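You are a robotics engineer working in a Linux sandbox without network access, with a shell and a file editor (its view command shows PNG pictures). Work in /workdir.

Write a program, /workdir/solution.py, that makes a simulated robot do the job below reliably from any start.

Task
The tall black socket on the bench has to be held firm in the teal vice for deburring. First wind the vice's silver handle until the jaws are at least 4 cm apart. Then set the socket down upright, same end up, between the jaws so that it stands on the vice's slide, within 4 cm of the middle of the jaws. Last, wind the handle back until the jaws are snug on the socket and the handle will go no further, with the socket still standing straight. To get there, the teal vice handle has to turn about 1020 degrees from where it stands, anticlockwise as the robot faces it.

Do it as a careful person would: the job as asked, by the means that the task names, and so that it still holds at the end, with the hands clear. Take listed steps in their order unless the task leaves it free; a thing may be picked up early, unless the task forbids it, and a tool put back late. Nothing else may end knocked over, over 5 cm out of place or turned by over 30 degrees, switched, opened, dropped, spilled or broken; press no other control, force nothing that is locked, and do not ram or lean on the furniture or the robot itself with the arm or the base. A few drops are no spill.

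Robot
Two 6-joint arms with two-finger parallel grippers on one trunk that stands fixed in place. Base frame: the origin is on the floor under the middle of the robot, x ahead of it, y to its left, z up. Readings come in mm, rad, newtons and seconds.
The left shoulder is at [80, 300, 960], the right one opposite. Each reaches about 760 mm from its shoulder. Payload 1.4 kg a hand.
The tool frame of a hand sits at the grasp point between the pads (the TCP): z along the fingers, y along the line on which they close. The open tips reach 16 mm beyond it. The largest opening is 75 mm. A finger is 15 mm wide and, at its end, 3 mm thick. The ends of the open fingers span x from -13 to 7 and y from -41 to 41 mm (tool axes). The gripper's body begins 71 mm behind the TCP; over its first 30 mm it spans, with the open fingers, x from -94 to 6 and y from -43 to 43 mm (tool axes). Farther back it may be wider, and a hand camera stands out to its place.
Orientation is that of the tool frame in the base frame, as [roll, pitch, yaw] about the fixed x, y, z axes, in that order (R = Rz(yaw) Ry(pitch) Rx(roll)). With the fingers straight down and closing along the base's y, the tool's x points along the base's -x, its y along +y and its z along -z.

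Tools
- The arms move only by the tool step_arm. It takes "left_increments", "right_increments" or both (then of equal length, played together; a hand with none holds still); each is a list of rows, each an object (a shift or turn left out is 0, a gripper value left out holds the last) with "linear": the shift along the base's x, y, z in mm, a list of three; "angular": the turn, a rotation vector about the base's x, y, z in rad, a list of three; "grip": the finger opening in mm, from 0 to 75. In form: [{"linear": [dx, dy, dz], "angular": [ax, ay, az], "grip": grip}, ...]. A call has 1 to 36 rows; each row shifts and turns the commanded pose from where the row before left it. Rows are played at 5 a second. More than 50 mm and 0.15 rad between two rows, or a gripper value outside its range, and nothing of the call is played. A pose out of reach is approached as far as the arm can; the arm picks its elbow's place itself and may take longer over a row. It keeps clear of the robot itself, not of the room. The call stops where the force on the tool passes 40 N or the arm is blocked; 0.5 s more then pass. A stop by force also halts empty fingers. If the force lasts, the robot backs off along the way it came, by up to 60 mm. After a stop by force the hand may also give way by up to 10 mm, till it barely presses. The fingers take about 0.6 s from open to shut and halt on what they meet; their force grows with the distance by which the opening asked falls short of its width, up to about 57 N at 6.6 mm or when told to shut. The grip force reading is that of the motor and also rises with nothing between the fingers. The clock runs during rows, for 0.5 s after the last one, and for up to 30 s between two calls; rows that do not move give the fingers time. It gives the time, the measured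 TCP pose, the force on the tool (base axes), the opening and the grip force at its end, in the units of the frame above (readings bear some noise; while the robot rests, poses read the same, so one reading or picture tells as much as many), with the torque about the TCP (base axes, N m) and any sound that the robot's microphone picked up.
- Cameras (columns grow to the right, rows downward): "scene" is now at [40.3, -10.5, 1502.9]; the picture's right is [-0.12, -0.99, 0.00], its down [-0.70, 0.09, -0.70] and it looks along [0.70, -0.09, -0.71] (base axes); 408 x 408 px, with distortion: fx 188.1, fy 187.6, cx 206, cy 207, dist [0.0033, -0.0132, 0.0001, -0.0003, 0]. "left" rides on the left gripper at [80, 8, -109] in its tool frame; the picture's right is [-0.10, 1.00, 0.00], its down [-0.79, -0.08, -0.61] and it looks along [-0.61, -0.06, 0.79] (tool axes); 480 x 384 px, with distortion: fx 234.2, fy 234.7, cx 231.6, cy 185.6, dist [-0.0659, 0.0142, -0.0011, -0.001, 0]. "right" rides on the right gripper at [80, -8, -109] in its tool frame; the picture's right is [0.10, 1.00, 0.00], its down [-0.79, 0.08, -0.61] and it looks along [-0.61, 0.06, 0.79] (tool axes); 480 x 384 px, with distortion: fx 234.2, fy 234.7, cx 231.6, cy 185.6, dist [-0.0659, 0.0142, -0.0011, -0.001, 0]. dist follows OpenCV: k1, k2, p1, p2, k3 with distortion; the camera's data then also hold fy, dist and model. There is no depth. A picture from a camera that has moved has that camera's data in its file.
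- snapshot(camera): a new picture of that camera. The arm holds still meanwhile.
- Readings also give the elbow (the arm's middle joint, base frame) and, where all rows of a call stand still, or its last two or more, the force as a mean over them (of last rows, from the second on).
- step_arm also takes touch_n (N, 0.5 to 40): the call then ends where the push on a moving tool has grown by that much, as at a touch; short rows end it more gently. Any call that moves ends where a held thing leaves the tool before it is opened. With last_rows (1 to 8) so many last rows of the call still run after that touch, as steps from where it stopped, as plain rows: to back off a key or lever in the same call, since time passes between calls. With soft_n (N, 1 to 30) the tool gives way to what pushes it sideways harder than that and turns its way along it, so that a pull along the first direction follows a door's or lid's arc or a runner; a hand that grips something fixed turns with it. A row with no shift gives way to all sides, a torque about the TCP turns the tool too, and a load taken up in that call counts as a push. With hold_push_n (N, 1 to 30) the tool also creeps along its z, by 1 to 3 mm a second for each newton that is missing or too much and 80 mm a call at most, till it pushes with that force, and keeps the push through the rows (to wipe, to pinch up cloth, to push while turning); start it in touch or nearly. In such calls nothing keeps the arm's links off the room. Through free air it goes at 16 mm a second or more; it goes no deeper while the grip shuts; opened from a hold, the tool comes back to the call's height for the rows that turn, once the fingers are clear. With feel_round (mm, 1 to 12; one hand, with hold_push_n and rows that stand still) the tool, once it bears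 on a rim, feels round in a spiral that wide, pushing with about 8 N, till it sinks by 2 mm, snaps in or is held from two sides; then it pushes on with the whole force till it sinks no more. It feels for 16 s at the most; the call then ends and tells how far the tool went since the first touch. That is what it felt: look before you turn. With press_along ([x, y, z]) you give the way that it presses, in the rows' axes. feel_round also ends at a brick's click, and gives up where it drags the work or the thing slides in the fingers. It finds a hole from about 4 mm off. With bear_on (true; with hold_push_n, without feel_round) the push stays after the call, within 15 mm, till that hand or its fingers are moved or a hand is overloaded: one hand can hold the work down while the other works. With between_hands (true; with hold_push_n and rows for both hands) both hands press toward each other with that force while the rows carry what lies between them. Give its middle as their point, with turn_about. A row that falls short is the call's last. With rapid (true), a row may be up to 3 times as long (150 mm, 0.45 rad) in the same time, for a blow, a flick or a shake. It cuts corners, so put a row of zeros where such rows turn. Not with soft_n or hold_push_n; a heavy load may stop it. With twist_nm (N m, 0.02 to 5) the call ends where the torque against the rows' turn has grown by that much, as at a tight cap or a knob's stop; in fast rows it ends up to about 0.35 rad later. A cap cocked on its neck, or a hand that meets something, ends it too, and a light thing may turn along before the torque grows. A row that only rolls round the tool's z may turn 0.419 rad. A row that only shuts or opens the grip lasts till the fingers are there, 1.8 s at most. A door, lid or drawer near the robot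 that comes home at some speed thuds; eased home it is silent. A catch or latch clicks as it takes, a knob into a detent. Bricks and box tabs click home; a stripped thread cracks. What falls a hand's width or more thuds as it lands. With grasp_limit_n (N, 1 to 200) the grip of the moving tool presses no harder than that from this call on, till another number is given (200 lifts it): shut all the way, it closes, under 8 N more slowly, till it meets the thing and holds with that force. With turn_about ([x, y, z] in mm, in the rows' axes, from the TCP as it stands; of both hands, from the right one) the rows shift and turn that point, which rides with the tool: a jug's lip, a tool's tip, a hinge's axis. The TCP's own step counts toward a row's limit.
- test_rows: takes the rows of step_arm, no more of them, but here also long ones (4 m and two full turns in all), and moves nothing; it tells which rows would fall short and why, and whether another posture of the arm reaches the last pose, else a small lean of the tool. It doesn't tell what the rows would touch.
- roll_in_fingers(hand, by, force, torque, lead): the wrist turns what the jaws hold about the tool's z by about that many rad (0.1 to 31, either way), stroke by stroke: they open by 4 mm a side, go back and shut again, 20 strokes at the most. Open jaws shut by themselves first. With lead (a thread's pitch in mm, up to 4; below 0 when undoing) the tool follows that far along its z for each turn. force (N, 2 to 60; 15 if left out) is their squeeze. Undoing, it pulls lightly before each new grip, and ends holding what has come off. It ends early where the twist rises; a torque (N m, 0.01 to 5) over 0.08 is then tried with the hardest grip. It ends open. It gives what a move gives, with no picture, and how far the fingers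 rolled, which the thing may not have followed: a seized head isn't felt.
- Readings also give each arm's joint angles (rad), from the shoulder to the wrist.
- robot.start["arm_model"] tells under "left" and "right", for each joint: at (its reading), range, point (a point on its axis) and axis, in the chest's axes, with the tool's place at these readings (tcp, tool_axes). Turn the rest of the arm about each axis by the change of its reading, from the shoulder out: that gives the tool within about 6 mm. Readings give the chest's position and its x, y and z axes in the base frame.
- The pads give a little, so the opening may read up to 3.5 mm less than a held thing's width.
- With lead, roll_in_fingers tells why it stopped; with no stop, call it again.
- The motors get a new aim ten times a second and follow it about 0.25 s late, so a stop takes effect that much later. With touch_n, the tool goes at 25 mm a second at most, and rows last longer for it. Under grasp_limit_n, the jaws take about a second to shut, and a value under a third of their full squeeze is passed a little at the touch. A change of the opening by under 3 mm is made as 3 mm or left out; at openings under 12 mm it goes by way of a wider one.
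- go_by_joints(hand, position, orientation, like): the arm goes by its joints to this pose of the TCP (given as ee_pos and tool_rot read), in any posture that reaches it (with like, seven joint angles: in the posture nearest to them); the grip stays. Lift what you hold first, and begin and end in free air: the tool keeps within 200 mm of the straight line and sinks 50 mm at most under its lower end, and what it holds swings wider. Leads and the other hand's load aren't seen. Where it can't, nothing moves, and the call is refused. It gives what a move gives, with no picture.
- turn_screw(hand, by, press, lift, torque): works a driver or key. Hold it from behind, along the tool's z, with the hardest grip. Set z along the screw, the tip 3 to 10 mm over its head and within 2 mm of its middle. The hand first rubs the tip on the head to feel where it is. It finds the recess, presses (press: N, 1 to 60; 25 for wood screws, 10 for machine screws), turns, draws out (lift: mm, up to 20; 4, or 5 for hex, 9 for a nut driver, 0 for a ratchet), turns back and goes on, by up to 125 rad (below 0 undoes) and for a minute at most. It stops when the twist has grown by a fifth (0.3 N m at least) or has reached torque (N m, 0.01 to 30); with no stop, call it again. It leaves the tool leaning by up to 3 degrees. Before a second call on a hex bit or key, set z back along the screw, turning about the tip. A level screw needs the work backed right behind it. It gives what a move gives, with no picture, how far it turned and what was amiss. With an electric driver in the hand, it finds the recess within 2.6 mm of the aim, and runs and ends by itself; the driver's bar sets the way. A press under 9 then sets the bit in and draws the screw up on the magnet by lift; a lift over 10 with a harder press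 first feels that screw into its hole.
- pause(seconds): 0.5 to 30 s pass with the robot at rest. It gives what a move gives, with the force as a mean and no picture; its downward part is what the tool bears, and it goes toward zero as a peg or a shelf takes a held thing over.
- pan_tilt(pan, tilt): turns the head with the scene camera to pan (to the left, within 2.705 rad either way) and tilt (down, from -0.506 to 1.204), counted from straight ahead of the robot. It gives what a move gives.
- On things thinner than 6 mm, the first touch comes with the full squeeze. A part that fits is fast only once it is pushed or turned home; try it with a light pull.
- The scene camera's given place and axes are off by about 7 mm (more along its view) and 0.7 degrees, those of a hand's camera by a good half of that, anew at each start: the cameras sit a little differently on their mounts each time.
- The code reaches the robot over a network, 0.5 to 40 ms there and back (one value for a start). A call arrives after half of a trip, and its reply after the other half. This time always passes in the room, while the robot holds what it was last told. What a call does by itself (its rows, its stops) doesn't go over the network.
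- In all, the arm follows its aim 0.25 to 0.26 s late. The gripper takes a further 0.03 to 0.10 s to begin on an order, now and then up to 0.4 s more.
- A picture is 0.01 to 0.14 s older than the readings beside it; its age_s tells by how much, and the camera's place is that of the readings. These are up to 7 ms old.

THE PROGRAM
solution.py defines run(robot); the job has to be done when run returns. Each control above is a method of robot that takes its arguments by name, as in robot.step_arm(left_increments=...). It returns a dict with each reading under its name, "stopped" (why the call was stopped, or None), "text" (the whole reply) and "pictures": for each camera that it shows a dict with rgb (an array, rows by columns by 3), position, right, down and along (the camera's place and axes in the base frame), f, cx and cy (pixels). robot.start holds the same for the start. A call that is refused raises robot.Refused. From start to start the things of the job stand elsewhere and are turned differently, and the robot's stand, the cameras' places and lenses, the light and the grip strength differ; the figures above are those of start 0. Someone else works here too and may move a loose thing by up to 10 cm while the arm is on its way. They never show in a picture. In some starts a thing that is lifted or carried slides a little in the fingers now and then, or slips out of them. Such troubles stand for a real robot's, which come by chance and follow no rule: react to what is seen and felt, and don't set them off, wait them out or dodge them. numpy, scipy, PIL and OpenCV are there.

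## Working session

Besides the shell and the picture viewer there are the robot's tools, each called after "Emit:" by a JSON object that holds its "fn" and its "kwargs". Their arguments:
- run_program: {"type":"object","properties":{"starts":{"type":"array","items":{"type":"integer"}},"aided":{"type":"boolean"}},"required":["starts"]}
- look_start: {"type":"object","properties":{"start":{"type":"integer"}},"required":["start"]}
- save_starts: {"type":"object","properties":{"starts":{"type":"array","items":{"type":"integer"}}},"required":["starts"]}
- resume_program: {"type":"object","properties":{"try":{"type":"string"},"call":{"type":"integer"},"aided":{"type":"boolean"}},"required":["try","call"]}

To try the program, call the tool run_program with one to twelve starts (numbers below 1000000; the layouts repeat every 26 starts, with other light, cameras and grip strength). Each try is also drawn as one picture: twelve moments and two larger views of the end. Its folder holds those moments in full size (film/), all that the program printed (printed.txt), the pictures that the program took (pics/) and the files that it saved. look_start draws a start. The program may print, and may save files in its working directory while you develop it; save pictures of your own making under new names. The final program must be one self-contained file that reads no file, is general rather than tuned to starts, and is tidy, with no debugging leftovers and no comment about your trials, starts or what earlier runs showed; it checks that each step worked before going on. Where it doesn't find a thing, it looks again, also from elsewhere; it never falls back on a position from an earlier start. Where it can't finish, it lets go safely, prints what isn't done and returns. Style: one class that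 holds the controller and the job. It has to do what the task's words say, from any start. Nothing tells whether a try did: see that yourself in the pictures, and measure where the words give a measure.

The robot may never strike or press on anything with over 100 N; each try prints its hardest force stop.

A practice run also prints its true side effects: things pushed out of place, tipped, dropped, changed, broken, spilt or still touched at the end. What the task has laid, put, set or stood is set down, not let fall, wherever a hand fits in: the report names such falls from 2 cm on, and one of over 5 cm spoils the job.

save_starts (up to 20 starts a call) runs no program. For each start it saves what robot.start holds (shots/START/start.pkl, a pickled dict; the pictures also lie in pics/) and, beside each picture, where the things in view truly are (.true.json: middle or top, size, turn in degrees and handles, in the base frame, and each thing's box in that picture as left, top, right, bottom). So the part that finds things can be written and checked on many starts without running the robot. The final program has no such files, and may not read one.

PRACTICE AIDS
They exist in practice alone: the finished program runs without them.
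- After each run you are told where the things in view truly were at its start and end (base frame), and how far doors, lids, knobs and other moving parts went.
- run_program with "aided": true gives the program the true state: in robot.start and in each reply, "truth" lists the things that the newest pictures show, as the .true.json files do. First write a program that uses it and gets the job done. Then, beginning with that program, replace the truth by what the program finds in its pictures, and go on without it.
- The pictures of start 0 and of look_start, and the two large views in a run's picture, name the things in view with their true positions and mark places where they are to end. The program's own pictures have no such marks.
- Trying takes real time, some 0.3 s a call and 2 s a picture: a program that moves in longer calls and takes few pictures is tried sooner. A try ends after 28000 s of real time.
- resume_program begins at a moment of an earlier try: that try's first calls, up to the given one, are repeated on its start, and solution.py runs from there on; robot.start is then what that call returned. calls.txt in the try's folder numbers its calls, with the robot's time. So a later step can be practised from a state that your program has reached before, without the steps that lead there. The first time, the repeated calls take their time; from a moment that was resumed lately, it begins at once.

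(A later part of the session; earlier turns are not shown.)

View /workdir/m1.png

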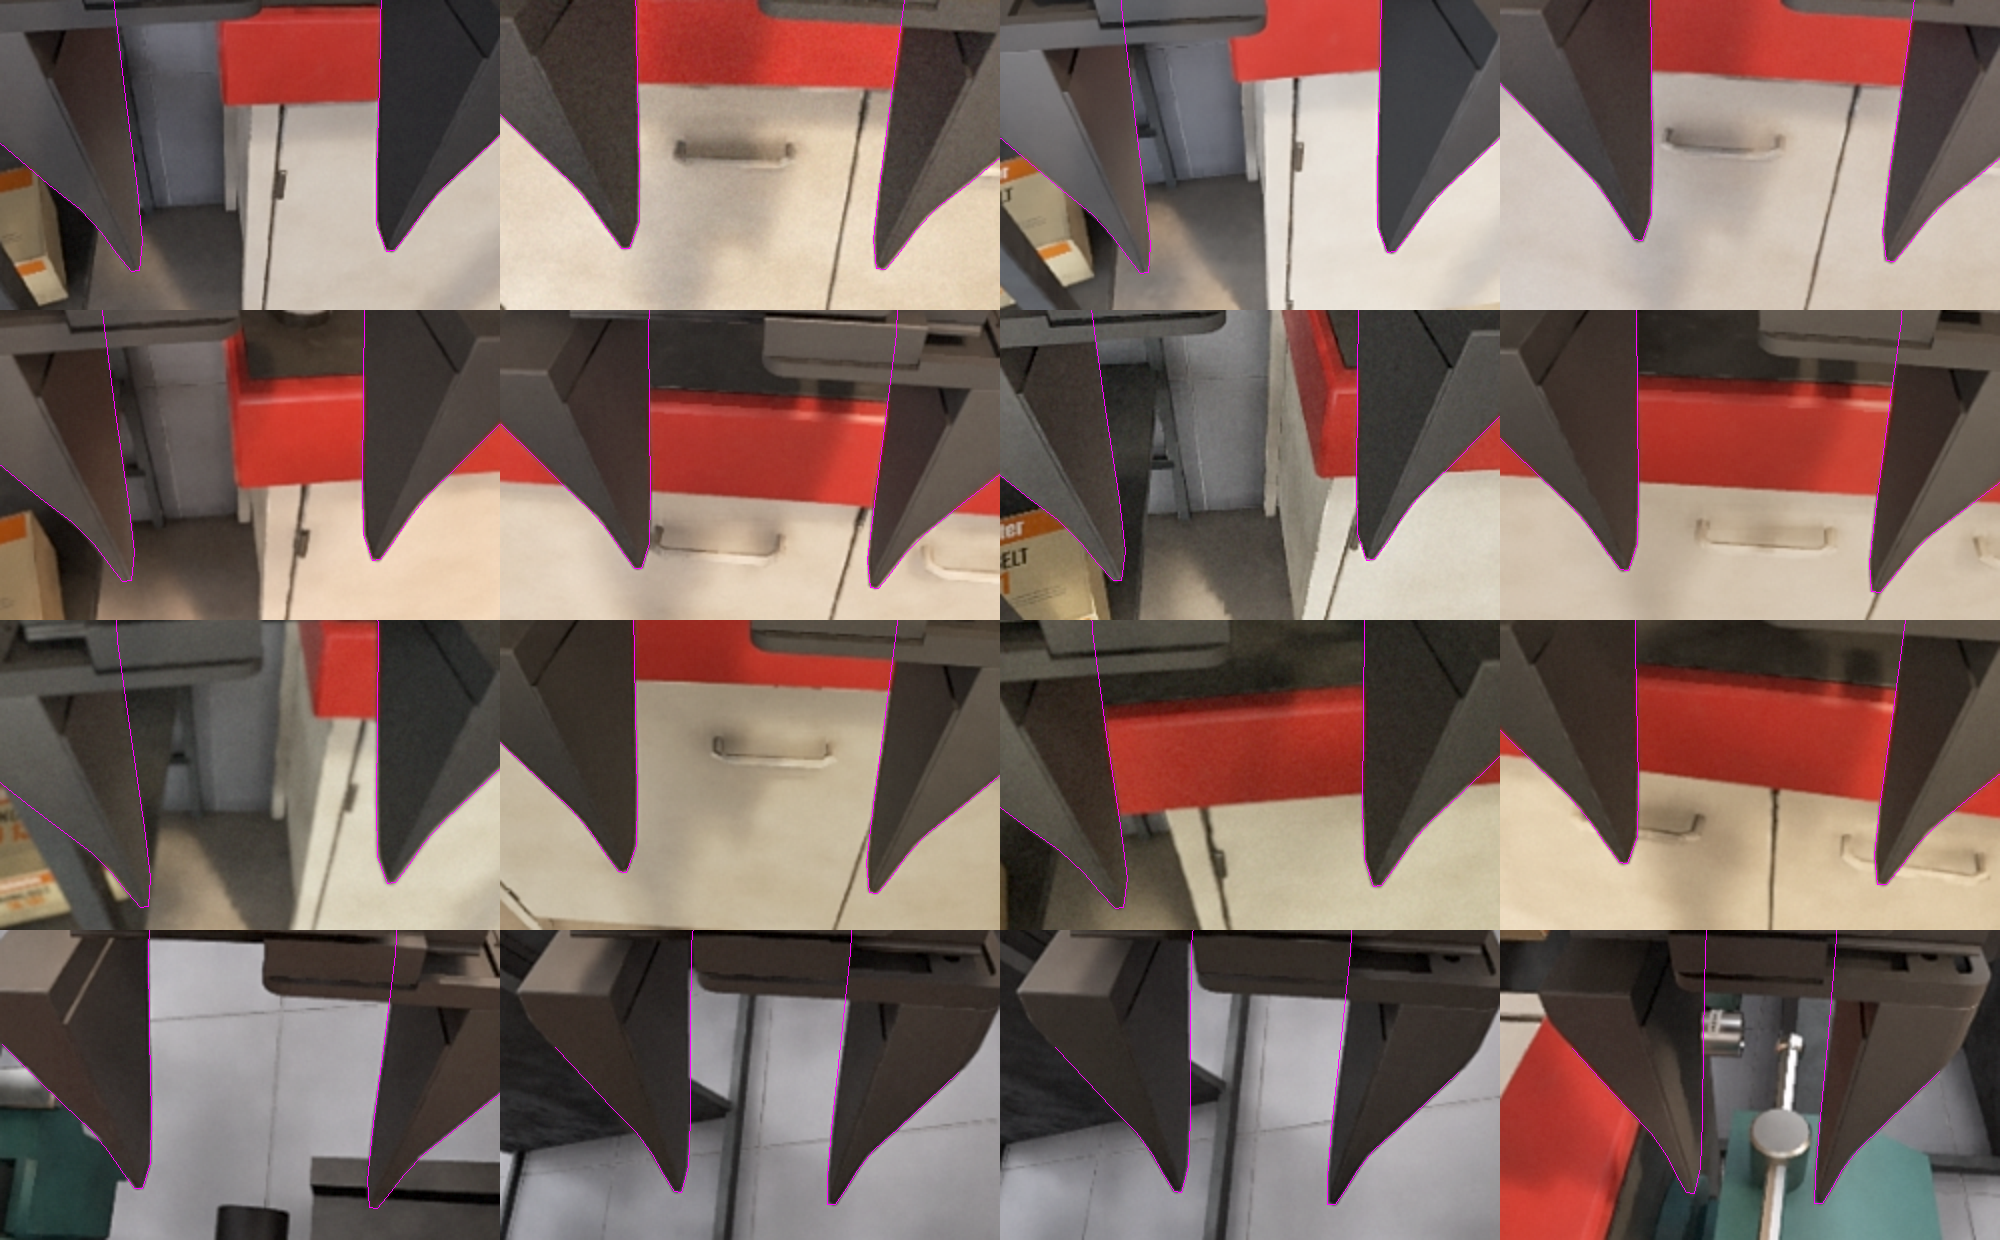

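```bash
cd /workdir && ls -la . dev runs && cat dev/kin.py dev/base.py dev/e3.py
```

```text
.:
total 4860
drwxr-xr-x  7 agent agent    4096 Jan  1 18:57 .
drwxr-xr-x 22 root  root     4096 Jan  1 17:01 ..
drwxr-xr-x  2 agent agent    4096 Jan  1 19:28 dev
-rw-r--r--  1 agent agent 2078347 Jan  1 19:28 m1.png
-rw-r--r--  1 agent agent 2852073 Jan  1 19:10 m2.png
drwxr-xr-x  2 agent agent    4096 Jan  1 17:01 pics
drwxr-xr-x  7 agent agent    4096 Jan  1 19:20 runs
drwxr-xr-x 28 agent agent    4096 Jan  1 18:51 shots
-rw-r--r--  1 agent agent    8859 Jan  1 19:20 solution.py
drwxr-xr-x  3 agent agent    4096 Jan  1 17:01 start0

dev:
total 84
drwxr-xr-x 2 agent agent 4096 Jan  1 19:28 .
drwxr-xr-x 7 agent agent 4096 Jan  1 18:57 ..
-rw-r--r-- 1 agent agent 2644 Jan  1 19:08 base.py
-rw-r--r-- 1 agent agent 1415 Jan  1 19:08 e1.py
-rw-r--r-- 1 agent agent 1416 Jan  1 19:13 e2.py
-rw-r--r-- 1 agent agent 4382 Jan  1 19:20 e3.py
-rw-r--r-- 1 agent agent 2849 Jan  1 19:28 finger.pkl
-rw-r--r-- 1 agent agent 4140 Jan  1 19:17 geo.py
-rw-r--r-- 1 agent agent 1833 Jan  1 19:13 kin.py
-rw-r--r-- 1 agent agent 1075 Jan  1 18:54 t1.py
-rw-r--r-- 1 agent agent  626 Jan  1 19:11 t2.py
-rw-r--r-- 1 agent agent 1981 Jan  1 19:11 t3.py
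-rw-r--r-- 1 agent agent  390 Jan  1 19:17 t4.py
-rw-r--r-- 1 agent agent  435 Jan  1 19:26 t5.py
-rw-r--r-- 1 agent agent  617 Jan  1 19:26 t6.py
-rw-r--r-- 1 agent agent  586 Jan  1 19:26 t7.py
-rw-r--r-- 1 agent agent 1731 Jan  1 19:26 t8.py
-rw-r--r-- 1 agent agent 3947 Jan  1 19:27 t9.py
-rw-r--r-- 1 agent agent 1793 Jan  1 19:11 util.py

runs:
total 28
drwxr-xr-x 7 agent agent 4096 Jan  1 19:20 .
drwxr-xr-x 7 agent agent 4096 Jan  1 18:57 ..
drwxr-xr-x 3 agent agent 4096 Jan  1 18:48 002_start1
drwxr-xr-x 4 agent agent 4096 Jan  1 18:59 004_start2
drwxr-xr-x 4 agent agent 4096 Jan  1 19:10 005_start2
drwxr-xr-x 4 agent agent 4096 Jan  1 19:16 006_start2
drwxr-xr-x 4 agent agent 4096 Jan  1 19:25 007_start2
import numpy as np, cv2
from scipy.spatial.transform import Rotation as Rot
def rv(v): return cv2.Rodrigues(np.asarray(v,float))[0]
def vr(R): return Rot.from_matrix(R).as_rotvec()
def rpy(a): return Rot.from_euler('xyz',a).as_matrix()
def torpy(R): return Rot.from_matrix(R).as_euler('xyz')
J=[0,1,3,4,5,6]
def tool(yaw,pitch,roll=0):
    """deg; pitch down"""
    R0=np.array([[0,0,1.],[0,1,0],[-1,0,0]])
    return rv([0,0,np.radians(yaw)])@rv([0,np.radians(pitch),0])@rv([np.radians(roll),0,0])@R0
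class Arm:
    def __init__(s,start,side):
        m=start['arm_model'][side]; s.side=side
        c=np.array(start['chest position'])
        s.q0=np.array(m['at'])[J]; s.ax=np.array(m['axis'])[J]; s.ax/=np.linalg.norm(s.ax,axis=1)[:,None]
        s.pt=np.array(m['point'])[J]+c; s.rng=np.array(m['range'])[J]
        s.p0=np.array(m['tcp'])+c; s.R0=Rot.from_matrix(np.array(m['tool_axes']).T).as_matrix()
    def fk(s,q,jac=False):
        R=np.eye(3); t=np.zeros(3); A=[];P=[]
        for a,p,d in zip(s.ax,s.pt,q-s.q0):
            A.append(R@a);P.append(R@p+t)
            r=rv(a*d); t=R@(p-r@p)+t; R=R@r
        p=R@s.p0+t; Rt=R@s.R0
        if not jac: return p,Rt
        A=np.array(A);P=np.array(P)
        return p,Rt,np.vstack([np.cross(A,p-P).T,A.T]),P
    def ik(s,p,R,q=None,margin=0.0):
        q=np.array([0,.8,1.3,0,1.57,0.]) if q is None else q.copy()
        lo=s.rng[:,0]+margin; hi=s.rng[:,1]-margin; lo[2]=max(lo[2],0.5)
        W=np.array([1,1,1,200,200,200.])
        for i in range(100):
            pp,RR,Jm,_=s.fk(q,True)
            e=np.r_[p-pp,vr(R@RR.T)]*W
            if np.linalg.norm(e)<0.05: break
            Jw=Jm*W[:,None]
            d=np.linalg.solve(Jw.T@Jw+100*np.eye(6),Jw.T@e)
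            d*=min(1,0.4/np.abs(d).max())
            q=np.clip(q+d,lo,hi)
        return q,np.linalg.norm(e)
import pickle
np.set_printoptions(precision=2,suppress=True,linewidth=170)
class X:
    def __init__(s,robot):
        s.r=robot; s.last=robot.start; s.log=[]
        st=robot.start
        s.A={h:Arm(st,h) for h in('left','right')}
        s.cmd={h:s.pose(h) for h in s.A}
    def pose(s,h): return np.array(s.last[h+'_ee_pos']),rpy(s.last[h+'_tool_rot'])
    def q(s,h): return np.array(s.last[h+'_joint angles'])[J]
    def call(s,name,tag='',**k):
        r=getattr(s.r,name)(**k)
        if 'left_ee_pos' in r: s.last=r
        s.log.append((name,tag,k,dict(r),dict(s.cmd)))
        return r
    def rows(s,h,p,R,step=25,ang=0.1,grip=None):
        p0,R0=s.cmd[h]; d=np.asarray(p,float)-p0; w=vr(R@R0.T)
        n=int(max(1,np.ceil(np.linalg.norm(d)/step),np.ceil(np.linalg.norm(w)/ang)))
        rows=[{'linear':(d/n).tolist(),'angular':(w/n).tolist()} for i in range(n)]
        if grip is not None: rows[0]['grip']=grip
        return rows
    def move(s,h,p,R,step=25,ang=0.1,grip=None,tag='',**k):
        s.cmd[h]=s.pose(h) if getattr(s,'rebase',False) else s.cmd[h]
        rows=s.rows(h,p,R,step,ang,grip)+[{}]*2
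        s.cmd[h]=(np.asarray(p,float),R)
        for i in range(0,len(rows),36):
            r=s.call('step_arm',tag,**{h+'_increments':rows[i:i+36]},**k)
            if r['stopped']: break
        s.rep(h,tag)
        return r
    def rep(s,h,tag=''):
        p,R=s.pose(h); pc,Rc=s.cmd[h]; r=s.last
        print(tag,h,'t',r['time_s'],'p',p,'dp',p-pc,'dR',np.degrees(vr(R@Rc.T)),'q',s.q(h),'F',r[h+'_contact_force'],'T',r[h+'_wrist_torque'],'g',r[h+'_grip_width'],r[h+'_grip_force'],r['stopped'])
    def snap(s,c,tag=''): return s.call('snapshot',tag,camera=c)
    def save(s): pickle.dump((dict(s.r.start),s.log),open('log.pkl','wb'))
def thing(r,n): return [t for t in r['truth'] if t['name']==n][0]
def jrows(A,q0,q1,step=30,ang=0.1):
    n=1
    while True:
        P=[A.fk(q0+(q1-q0)*t) for t in np.linspace(0,1,n+1)]
        rows=[(b[0]-a[0],vr(b[1]@a[1].T)) for a,b in zip(P,P[1:])]
        if max(max(np.linalg.norm(d)/step,np.linalg.norm(w)/ang) for d,w in rows)<=1: break
        n+=1
    return [{'linear':d.tolist(),'angular':w.tolist()} for d,w in rows]
def jmove(x,h,p,R,tag='',grip=None):
    A=x.A[h]
    q0,_=A.ik(*x.cmd[h],x.q(h))
    q1,e=A.ik(np.asarray(p,float),R,margin=0.04)
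    if e>1: print('IK short',tag,e)
    rows=jrows(A,q0,q1)+[{}]*2
    if grip is not None: rows[0]['grip']=grip
    x.cmd[h]=A.fk(q1)
    for i in range(0,len(rows),36):
        r=x.call('step_arm',tag,**{h+'_increments':rows[i:i+36]})
        for k in r:
            if 'reach' in k: print(k,r[k])
    x.rep(h,tag)
def run(robot):
    x=X(robot); T={}
    def see(c,tag=''):
        r=x.snap(c,tag)
        for t in r['truth']: T[t['name']]=t
        s=[t for t in r['truth'] if t['name']=='impact socket']
        hh=[t for t in r['truth'] if t['name']=='teal vice handle']
        print('   see',c,tag,[(t['centre'],t['tilt']) for t in s],[t['now'] for t in hh])
    def stop(r,h):
        if r['stopped']: x.cmd[h]=x.pose(h); print('STOP',r['text'].split('\n')[-1])
    def fine(h,p,R,tag='',n=2):
        for i in range(n):
            pm,Rm=x.pose(h); pc,Rc=x.cmd[h]
            if np.linalg.norm(p-pm)<1.2: break
            stop(x.move(h,pc+p-pm,R@Rm.T@Rc,tag=tag+' fine'),h); print('      err',x.pose(h)[0]-p)
    def rel(h,d,tag='',**k):
        pc,Rc=x.cmd[h]; stop(x.move(h,pc+d,Rc,tag=tag,**k),h)
    try:
        for t in robot.start['truth']: T[t['name']]=t
        H0=np.array(T['teal vice handle']['centre'])-[3,0,0]
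        h='right'
        def P(roll,back,a):
            R=tool(0,0,roll); return H0+[-back-(a-1620)/60,0,0]+R[:,0]*44,R
        def arc(a,b,back,a0,a1,grip=None,**k):
            n=int(np.ceil(abs(b-a)/7.5)); rows=[]
            for t in np.linspace(0,1,n+1)[1:]:
                p,R=P(a+(b-a)*t,back,a0+(a1-a0)*t); rows+=x.rows(h,p,R,50,0.15); x.cmd[h]=(p,R)
            r=x.call('step_arm','arc',**{h+'_increments':rows+[{}]*2},**k); x.rep(h,f'arc {a} {b}'); stop(r,h); return r
        def stroke(a,sg,**k):
            jmove(x,h,*P(90*sg,50,a),'stand',grip=40); see(h,'stand')
            x.move(h,*P(90*sg,4,a),tag='in'); rel(h,0,'shut',grip=0)
            r=arc(90*sg,-90*sg,4,a,a+180*sg,**k)
            return r
        def leave():
            x.cmd[h]=x.pose(h); rel(h,0,'open',grip=40); rel(h,np.array([-46,0,0]),'out')
        jmove(x,h,H0+[-130,-150,30],tool(10,30),'pre'); see(h,'pre')
        a=1620
        for k in range(7 if False else 6):
            stroke(a,1); a+=180; leave()
        stroke(a,1); a+=180; leave(); see(h,'opened')
        S=np.array(T['impact socket']['centre']); Gl=H0+[90,0,0]
        def yaw(h,p): return np.degrees(np.arctan2(p[1]-x.A[h].pt[0][1],p[0]-60))
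        def ok(h,p,th): 
            return x.A[h].ik(p,tool(yaw(h,p),th),margin=0.04)[1]<1
        plan=[(th,g) for th in range(26,0,-2) for g in('right','left') if ok(g,np.r_[S[:2]+[5,0],905],th) and ok(g,np.r_[Gl[:2],1015],th)]
        th,g=plan[0]; print('PLAN',th,g)
        jmove(x,h,[400,-300,950],tool(0,40),'park',grip=75)
        if g=='left': jmove(x,g,H0+[-130,50,60],tool(-30,40),'pre')
        for it in range(3):
            S=np.array(T['impact socket']['centre']); R=tool(yaw(g,S),th); f=tool(yaw(g,S),0)[:,2]
            p=np.r_[S[:2],903]-4*f
            jmove(x,g,p-70*f+[0,0,20],R,'pregrasp'); see(g,'pregrasp'); see('scene')
            if np.linalg.norm(T['impact socket']['centre']-S)<4: break
        x.move(g,p,R,tag='grasp'); fine(g,p,R); see(g,'at')
        if np.linalg.norm(T['impact socket']['centre']-S)>10: print('MOVED LATE'); return
        rel(g,0,'shut',grip=0); see(g,'shut')
        rel(g,np.array([0,0,25]),'lift1'); see(g,'lift1')
        rel(g,np.array([0,0,95]),'lift2'); see(g,'lift2')
        sg=-1 if g=='right' else 1
        R=tool(yaw(g,Gl),th); f=tool(yaw(g,Gl),0)[:,2]
        p=np.r_[Gl[:2],1018]-4*f
        jmove(x,g,p+[-60,sg*110,0],R,'far'); see(g,'far')
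        x.move(g,p+[0,sg*90,0],R,tag='side'); fine(g,p+[0,sg*90,0],R); see(g,'side')
        if x.last[g+'_grip_width']<25: print('DROPPED'); see('scene'); return
        S=np.array(T['impact socket']['centre']); print('socket off',S-Gl)
        rel(g,np.array([Gl[0]-S[0],0,0]),'x'); see(g,'side')
        rel(g,np.array([0,-sg*40,0]),'enter',step=10); see(g,'enter')
        rel(g,np.array([0,-sg*45,0]),'enter',step=10); see(g,'enter')
        for k in range(5):
            rel(g,np.array([0,0,-6]),'down',step=3); see(g,'down')
        rel(g,0,'open',grip=48); see(g,'open')
        rel(g,np.array([0,0,40])-30*f,'up'); see(g,'up')
        rel(g,-110*f,'back'); see(g,'back'); see('scene')
        jmove(x,g,[400,300*sg,950],tool(0,40),'park',grip=75)
        jmove(x,h,H0+[-130,-150,30],tool(10,30),'pre')
        for k in range(6):
            r=stroke(a,-1,twist_nm=0.8); a-=180; see(h,'end')
            if r['stopped'] or 'twist' in r['text']: print(r['text']); break
            leave()
        leave(); see(h,'done')
    finally: x.save()
```

```bash
cd /workdir && cat dev/util.py dev/geo.py dev/t9.py dev/t5.py
```

```text
import sys,pickle,json,glob
sys.path.insert(0,'/workdir/dev')
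from kin import *
from PIL import Image,ImageDraw
np.set_printoptions(precision=2,suppress=True,linewidth=170)
def loadpic(path):
    d=json.load(open(path[:-4]+'.json')); d['rgb']=np.array(Image.open(path).convert('RGB')); return d
def campose(d):
    R=np.array([d['right'],d['down'],d['along']]).T
    return np.array(d['position'],float),Rot.from_matrix(R).as_matrix()
def Kof(d): return np.array([[d['f'],0,d['cx']],[0,d['fy'],d['cy']],[0,0,1.]])
def proj(d,P,pose=None):
    p,R=pose or campose(d)
    c=(np.asarray(P,float).reshape(-1,3)-p)@R
    return cv2.projectPoints(c,np.zeros(3),np.zeros(3),Kof(d),np.array(d['dist'],float))[0].reshape(-1,2)
def zoom(d,box,s,gamma=0.7,grid=10,segs=None):
    """upright (rotated 180) zoom; box and labels are in raw pixel coordinates"""
    x0,y0,x1,y1=box
    im=Image.fromarray(d['rgb']).crop(box).resize(((x1-x0)*s,(y1-y0)*s),Image.BICUBIC).point(lambda v:255*(v/255)**gamma).rotate(180)
    D=ImageDraw.Draw(im); W,H=im.size
    f=lambda u,v:(W-(u-x0+.5)*s,H-(v-y0+.5)*s)
    if grid:
        for u in range((x0//grid+1)*grid,x1,grid):
            for v in range((y0//grid+1)*grid,y1,grid):
                a,b=f(u,v); D.ellipse((a-1,b-1,a+1,b+1),fill='yellow')
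            if u%20==0: D.text((f(u,0)[0]-8,2),str(u),fill='yellow')
        for v in range((y0//grid+1)*grid,y1,grid):
            if v%20==0: D.text((2,f(0,v)[1]-5),str(v),fill='yellow')
    for sg in segs or []:
        D.line([f(*p) for p in sg],fill='magenta')
    return im
def sheet(ims,cols,name):
    w=max(i.size[0] for i in ims); h=max(i.size[1] for i in ims)
    W=Image.new('RGB',(w*cols,h*((len(ims)+cols-1)//cols)))
    for i,im in enumerate(ims): W.paste(im,((i%cols)*w,(i//cols)*h))
    W.save(name)
from util import *
from scipy.spatial import ConvexHull
from scipy.ndimage import map_coordinates
from scipy.optimize import least_squares
class Solid:
    def __init__(s,v,kind):
        s.v=np.array(v,float); s.kind=kind
        h=ConvexHull(s.v); eq=h.equations
        E=[]
        for i,(tri,nb) in enumerate(zip(h.simplices,h.neighbors)):
            for k,j in enumerate(nb):
                if j>i and eq[i,:3]@eq[j,:3]<0.9999: E.append((*np.delete(tri,k),i,j))
        E=np.array(E); s.e=E[:,:2]; s.n=eq[E[:,2:],:3]
        s.pl=eq[np.unique(eq.round(3),axis=0,return_index=True)[1]]
    def hit(s,o,d):
        num=-(s.pl[:,:3]@o+s.pl[:,3]); den=d@s.pl[:,:3].T
        with np.errstate(divide='ignore',invalid='ignore'): t=num/den
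        tin=np.where(den<0,t,-np.inf).max(1); tout=np.where(den>=0,t,np.inf).min(1)
        return np.where((tin<tout)&(tin>0),tin,np.inf)
def prism(prof,w): return [(x,y,z) for x,z in prof for y in(-w,w)]
def box(x0,x1,w,z0,z1): return prism([(x0,z0),(x1,z0),(x1,z1),(x0,z1)],w)
def cyl(a,b,r,n=16,ph=0,ref=(0.,1,0)):
    a=np.array(a,float);b=np.array(b,float);d=(b-a)/np.linalg.norm(b-a)
    u=np.cross(d,ref); 
    if np.linalg.norm(u)<0.1: u=np.cross(d,[1.,0,0])
    u/=np.linalg.norm(u); v=np.cross(d,u); t=np.arange(n)*2*np.pi/n+ph
    ring=r*(np.outer(np.cos(t),u)+np.outer(np.sin(t),v))
    return np.r_[a+ring,b+ring]
# origin: fixed jaw face middle, on the bench. x away from the handle
G=dict(w=38.,mf=-62.,mt=-31.,mb=-13.,zb=48.,zk=107.,zt=160.,pt=12.,pw=55.,pz=130.,bar=-86.,hubf=-95.,hubr=14.,L=67.,capl=9.,capr=8.,barr=5.,
 fb=12.,ft=30.,fk=45.,fzk=125.,fr=110.,fzr=110.,fbr=95.,fzb=40.,fw=38.,bx=45.,br=68.,bh=16.,sw=22.,sz0=53.,edge=-95.,apron=50.,ftx0=-15.,ftz0=20.,ftz1=40.,ftw=40.)
def vice(g,gap,ang):
    V=[]
    sh=np.array([-gap,0,0])
    V.append((np.array(prism([(g['mf'],g['zb']),(g['mf'],g['zk']),(g['mt'],g['zt']),(g['mb'],g['zt']),(g['mb'],g['zb'])],g['w']))+sh,'teal'))
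    V.append((np.array(box(g['mb'],0,g['pw'],g['pz'],g['zt']))+sh,'steel'))
    V.append((cyl((g['hubf'],0,75),(g['mf'],0,75),g['hubr'])+sh,'hub'))
    d=np.array([0,np.cos(ang),-np.sin(ang)]); c=np.array([g['bar'],0,75])+sh
    V.append((cyl(c-d*(g['L']-1),c+d*(g['L']-1),g['barr'],8,np.pi/8,(1.,0,0)),'bar'))
    for sg in(-1,1): V.append((cyl(c+sg*d*(g['L']-g['capl']),c+sg*d*g['L'],g['capr'],8,np.pi/8,(1.,0,0)),'bar'))
    V.append((box(g['mb']-gap,g['fb'],g['sw'],g['sz0'],97),'dark'))
    V.append((box(0,g['fb'],g['pw'],g['pz'],g['zt']),'steel'))
    V.append((prism([(g['fb'],g['fzb']),(g['fb'],g['zt']),(g['ft'],g['zt']),(g['fk'],g['fzk']),(g['fk'],g['fzb'])],g['fw']),'teal'))
    V.append((box(g['fb']+1,g['fbr'],g['fw'],g['fzb'],g['fzk']),'teal'))
    V.append((box(g['fk'],g['fr'],g['fw'],g['fzr'],g['fzk']),'teal'))
    V.append((box(g['ftx0'],g['fbr'],g['ftw'],g['ftz0'],g['ftz1']),'teal'))
    V.append((cyl((g['bx'],0,0),(g['bx'],0,g['bh']),g['br'],16),'teal'))
    V.append((box(g['edge'],g['edge']+3,200,-g['apron'],0),'red'))
    return V
def samples(S,o,step=3):
    """visible edge samples: solid index, vertex pair, fraction"""
    out=[]
    for i,s in enumerate(S):
        a=s.v[s.e[:,0]]; b=s.v[s.e[:,1]]
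        f=np.einsum('ekj,ej->ek',s.n,o-a)>0
        sharp=(s.n[:,0]*s.n[:,1]).sum(1)<0.7
        for k in np.nonzero((f[:,0]!=f[:,1])|(f.all(1)&sharp))[0]:
            n=max(1,int(np.linalg.norm(a[k]-b[k])/step))
            for t in (np.arange(n)+.5)/n: out.append((i,*s.e[k],t,f[k,0]!=f[k,1]))
    out=np.array(out); idx=out[:,:3].astype(int); t=out[:,3:4]
    off=np.cumsum([0]+[len(s.v) for s in S]); ia=off[idx[:,0]]+idx[:,1]; ib=off[idx[:,0]]+idx[:,2]
    V=np.concatenate([s.v for s in S]); P=V[ia]*(1-t)+V[ib]*t
    d=P-o; L=np.linalg.norm(d,axis=1); d/=L[:,None]
    vis=np.min([s.hit(o,d) for s in S],0)>L-1
    return idx[vis,0],ia[vis],ib[vis],t[vis],out[vis,4]>0
def overlay(d,V,pose,box_,s):
    S=[Solid(*v) for v in V]; si,ia,ib,t,sil=samples(S,pose[0],2.5)
    A=np.concatenate([s_.v for s_ in S]); P=A[ia]*(1-t)+A[ib]*t
    ok=((P-pose[0])@pose[1])[:,2]>20
    uv=proj(d,P[ok],pose)
    return zoom(d,box_,s,grid=0,segs=[[p,p+.25] for p in uv])
from geo import *
from scipy.sparse import lil_matrix
def mount(d,r,h):
    p,R=campose(d); Rt=rpy(r[h+'_tool_rot']); return Rt.T@(p-r[h+'_ee_pos']),Rt.T@R
def NOM(h):
    s=1 if h=='left' else -1
    R=np.array([[-.097*s,.995,-.001],[-.787,-.077*s,-.612],[-.609,-.059*s,.791]]).T
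    return np.array([80,8*s,-109.]),Rot.from_matrix(R).as_matrix()
ZO=np.array([16,6,-4,-14,-24,-34,-44.]); XI=np.array([7,-4,-15,-30,-45,-60.])
P0=np.r_[[3,5,7,10,15,19,23],[3,5,7,10,17,23,27],[16,16,10,-5,-18,-30],0]
def curves(P,h,g):
    out=[]
    for k,sg in enumerate((1,-1)):
        s=sg*(-1 if h=='left' else 1); y0=g/2+P[20]
        o=np.c_[np.full(7,7.),s*(y0+P[7*k:7*k+7]),ZO]; i=np.c_[XI,np.full(6,s*y0),np.r_[16,P[15:20]]]
        c=np.r_[o[::-1],i]
        out.append(c if s>0 else c[::-1])
    return out
def pts(P,h,g):
    A=[];B=[]
    for c in curves(P,h,g):
        for a,b in zip(c,c[1:]):
            for t in (.17,.5,.83): A.append(a+(b-a)*t); B.append(a+(b-a)*(t+.01))
    return np.array(A),np.array(B)
def search(L,uv,n,r):
    s=np.arange(-r-1,r+1.01,.25); Q=uv[:,None]+s[None,:,None]*n[:,None]
    pr=np.stack([map_coordinates(L[...,c],[Q[...,1],Q[...,0]],order=1,mode='nearest') for c in range(3)],-1)
    g=np.linalg.norm(pr[:,6:]-pr[:,:-6],axis=2); s=s[3:-3]
    k=(g*np.exp(-(s/r)**2/2)).argmax(1); pk=g[np.arange(len(g)),k]
    w=np.clip(g-0.7*pk[:,None],0,None)*(np.abs(s[None]-s[k][:,None])<1.6)
    return (w*s).sum(1)/w.sum(1),pk
D=[]
for s in range(26):
    st=pickle.load(open(f'shots/{s}/start.pkl','rb'))
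    for h in('left','right'): D.append((st['pictures'][h],h,st[h+'_grip_width'],len(D)))
st,log=pickle.load(open('runs/007_start2/log.pkl','rb'))
for i in (54,93,91,51): D.append((log[i][3]['pictures']['right'],'right',log[i-1][3]['right_grip_width'] if log[i-1][0]=='step_arm' else 0,5))
L=[cv2.GaussianBlur(d[0]['rgb'].astype(np.float32),(0,0),.6) for d in D]
E=np.zeros((52,6)); P=P0.astype(float)
def pj(j,P,e):
    d,h,g,_=D[j]; p,R=NOM(h); A,B=pts(P,h,g); ps=(p+e[:3],rv(e[3:])@R)
    a=proj(d,A,ps); t=proj(d,B,ps)-a; t/=np.linalg.norm(t,axis=1)[:,None]
    return a,np.c_[t[:,1],-t[:,0]]
# coarse
for j in range(52):
    l=cv2.GaussianBlur(np.log(L[j].mean(2)+10),(0,0),1.2); gx=cv2.Sobel(l,-1,1,0)/8; gy=cv2.Sobel(l,-1,0,1)/8
    R=NOM(D[j][1])[1]; best=(-1,0)
    for dz in np.arange(-18,18.1,3):
        a,n=pj(j,P,np.r_[R[:,2]*dz,0,0,0]); depth=(pts(P,D[j][1],75)[0]-NOM(D[j][1])[0])@R[:,2]-dz
        for dx in np.arange(-8,8.1,1):
            for dy in np.arange(-8,8.1,1):
                q=(a-np.outer(234/depth,[dx,dy])).round().astype(int)
                sc=np.minimum(np.abs(gx[q[:,1],q[:,0]]*n[:,0]+gy[q[:,1],q[:,0]]*n[:,1]),.1).sum()
                if sc>best[0]: best=(sc,R@[dx,dy,dz])
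    E[j,:3]=best[1]
for r in (5,4,3,2,2,2):
    T=[]
    for j in range(len(D)):
        a,n=pj(j,P,E[D[j][3]]); o,pk=search(L[j],a,n,r); T.append((a+o[:,None]*n,n,np.clip(pk/25,0,1)))
    def res(x):
        P=x[:21]; E=x[21:].reshape(52,6)
        return np.concatenate([((pj(j,P,E[D[j][3]])[0]-t)*n).sum(1)*w for j,(t,n,w) in enumerate(T)]+[(E/[20,20,20,.02,.02,.02]).ravel(),(P[[0,14]]-P0[[0,14]])*3,[P[7]*3-9]])
    m=len(T[0][0]); sp=lil_matrix((m*len(D)+312+3,333),dtype=int); sp[:,:21]=1
    for j in range(len(D)): sp[m*j:m*j+m,21+6*D[j][3]:27+6*D[j][3]]=1
    for k in range(312): sp[m*len(D)+k,21+k]=1
    s=least_squares(res,np.r_[P,E.ravel()],jac_sparsity=sp,loss='cauchy',f_scale=.5,max_nfev=12,x_scale='jac'); P=s.x[:21];E=s.x[21:].reshape(52,6)
    print(r,np.median(np.abs(s.fun)),P)
C=np.array([np.r_[NOM(D[j][1])[1].T@E[j,:3],np.degrees(E[j,3:])] for j in range(52)]); print(C.mean(0),C.std(0),np.abs(C).max(0)); print(C[:8])
ims=[]
for j in list(range(12))+[52,53,54,55]:
    d,h,g,k=D[j]; p,R=NOM(h); ps=(p+E[k,:3],rv(E[k,3:])@R)
    ims.append(zoom(d,(110,135,360,290),2,.8,0,[proj(d,c,ps) for c in curves(P,h,g)]))
sheet(ims,4,'m1.png'); pickle.dump((P,E),open('dev/finger.pkl','wb'))
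from util import *
run=sys.argv[1]; tags=sys.argv[2].split(',')
st,log=pickle.load(open(f'runs/{run}/log.pkl','rb'))
ims=[]
for i,(n,tag,k,r,c) in enumerate(log):
    if n=='snapshot' and tag in tags and k['camera']!='scene':
        im=Image.fromarray(r['pictures'][k['camera']]['rgb']).rotate(180).point(lambda v:255*(v/255)**0.7); ImageDraw.Draw(im).text((5,5),f'{i} {tag}',fill='yellow'); ims.append(im)
sheet(ims[:12],4,'m1.png')
```

```bash
cd /workdir && ls runs/005_start2/pics | tr '\n' ' '; echo; ls runs/007_start2 runs/007_start2/pics | tr '\n' ' '; python3 dev/t5.py 007_start2 pre,stand,opened,pregrasp,at,lift2,far,side,open,back; cat shots/2/pics/*scene*.true.json | head -80
```

```text
000_left.json 000_left.png 000_right.json 000_right.png 000_scene.json 000_scene.png 002_right.json 002_right.png 004_right.json 004_right.png 007_right.json 007_right.png 009_right.json 009_right.png 011_right.json 011_right.png 014_right.json 014_right.png 016_right.json 016_right.png 018_right.json 018_right.png 021_right.json 021_right.png 023_right.json 023_right.png 026_right.json 026_right.png 028_right.json 028_right.png 030_right.json 030_right.png 033_right.json 033_right.png 035_right.json 035_right.png 037_right.json 037_right.png 040_left.json 040_left.png 042_left.json 042_left.png 044_left.json 044_left.png 047_left.json 047_left.png 049_left.json 049_left.png 051_left.json 051_left.png 054_left.json 054_left.png 056_left.json 056_left.png 058_left.json 058_left.png 061_left.json 061_left.png 063_left.json 063_left.png 064_scene.json 064_scene.png 
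runs/007_start2: calls.txt film film.png log.pkl pics printed.txt solution.py  runs/007_start2/pics: 000_left.json 000_left.png 000_right.json 000_right.png 000_scene.json 000_scene.png 002_right.json 002_right.png 005_right.json 005_right.png 014_right.json 014_right.png 023_right.json 023_right.png 032_right.json 032_right.png 041_right.json 041_right.png 050_right.json 050_right.png 059_right.json 059_right.png 066_right.json 066_right.png 070_right.json 070_right.png 071_scene.json 071_scene.png 075_right.json 075_right.png 077_right.json 077_right.png 079_right.json 079_right.png 082_right.json 082_right.png 084_right.json 084_right.png 088_right.json 088_right.png 090_right.json 090_right.png 093_right.json 093_right.png 095_right.json 095_right.png 097_right.json 097_right.png 099_right.json 099_right.png 101_right.json 101_right.png 103_right.json 103_right.png 106_right.json 106_right.png 108_right.json 108_right.png 110_right.json 110_right.png 112_right.json 112_right.png 113_scene.json 113_scene.png 118_right.json 118_right.png 123_right.json 123_right.png 128_right.json 128_right.png 133_right.json 133_right.png 137_right.json 137_right.png 142_right.json 142_right.png 147_right.json 147_right.png 151_right.json 151_right.png 157_right.json 157_right.png 161_right.json 161_right.png 164_right.json 164_right.png {"time_s": 0.0, "things": [{"name": "teal vice handle", "centre": [533.0, 70.0, 915.0], "handles": [[530.0, 115.0, 915.0]], "moves": "turns", "axis": [-1.0, 0.0, 0.0], "pivot": [533.0, 70.0, 915.0], "now": 1620.0, "shut_open": [0.0, 2880.0], "box": [171, 177, 207, 189]}, {"name": "impact socket", "centre": [610.0, -150.0, 877.0], "size": [35.0, 35.0, 75.0], "yaw": -90.0, "tilt": 0, "foot_top_z": [840.0, 915.0], "box": [235, 167, 245, 184]}, {"name": "teal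 vice jaws", "top": [630.0, 70.0, 937.0], "size": [110.0, 25.0], "yaw": -90.0}, {"name": "socket", "centre": [600.0, 251.0, 859.0], "size": [39.0, 39.0, 38.0], "yaw": -90.0, "tilt": 0, "foot_top_z": [840.0, 878.0], "box": [145, 175, 155, 187]}, {"name": "teal vice jaw", "centre": [622.0, 70.0, 930.0], "moves": "slides", "axis": [-1.0, 0.0, 0.0], "now": 27.0, "shut_open": [0.0, 48.0], "box": [173, 152, 203, 183]}]}
```

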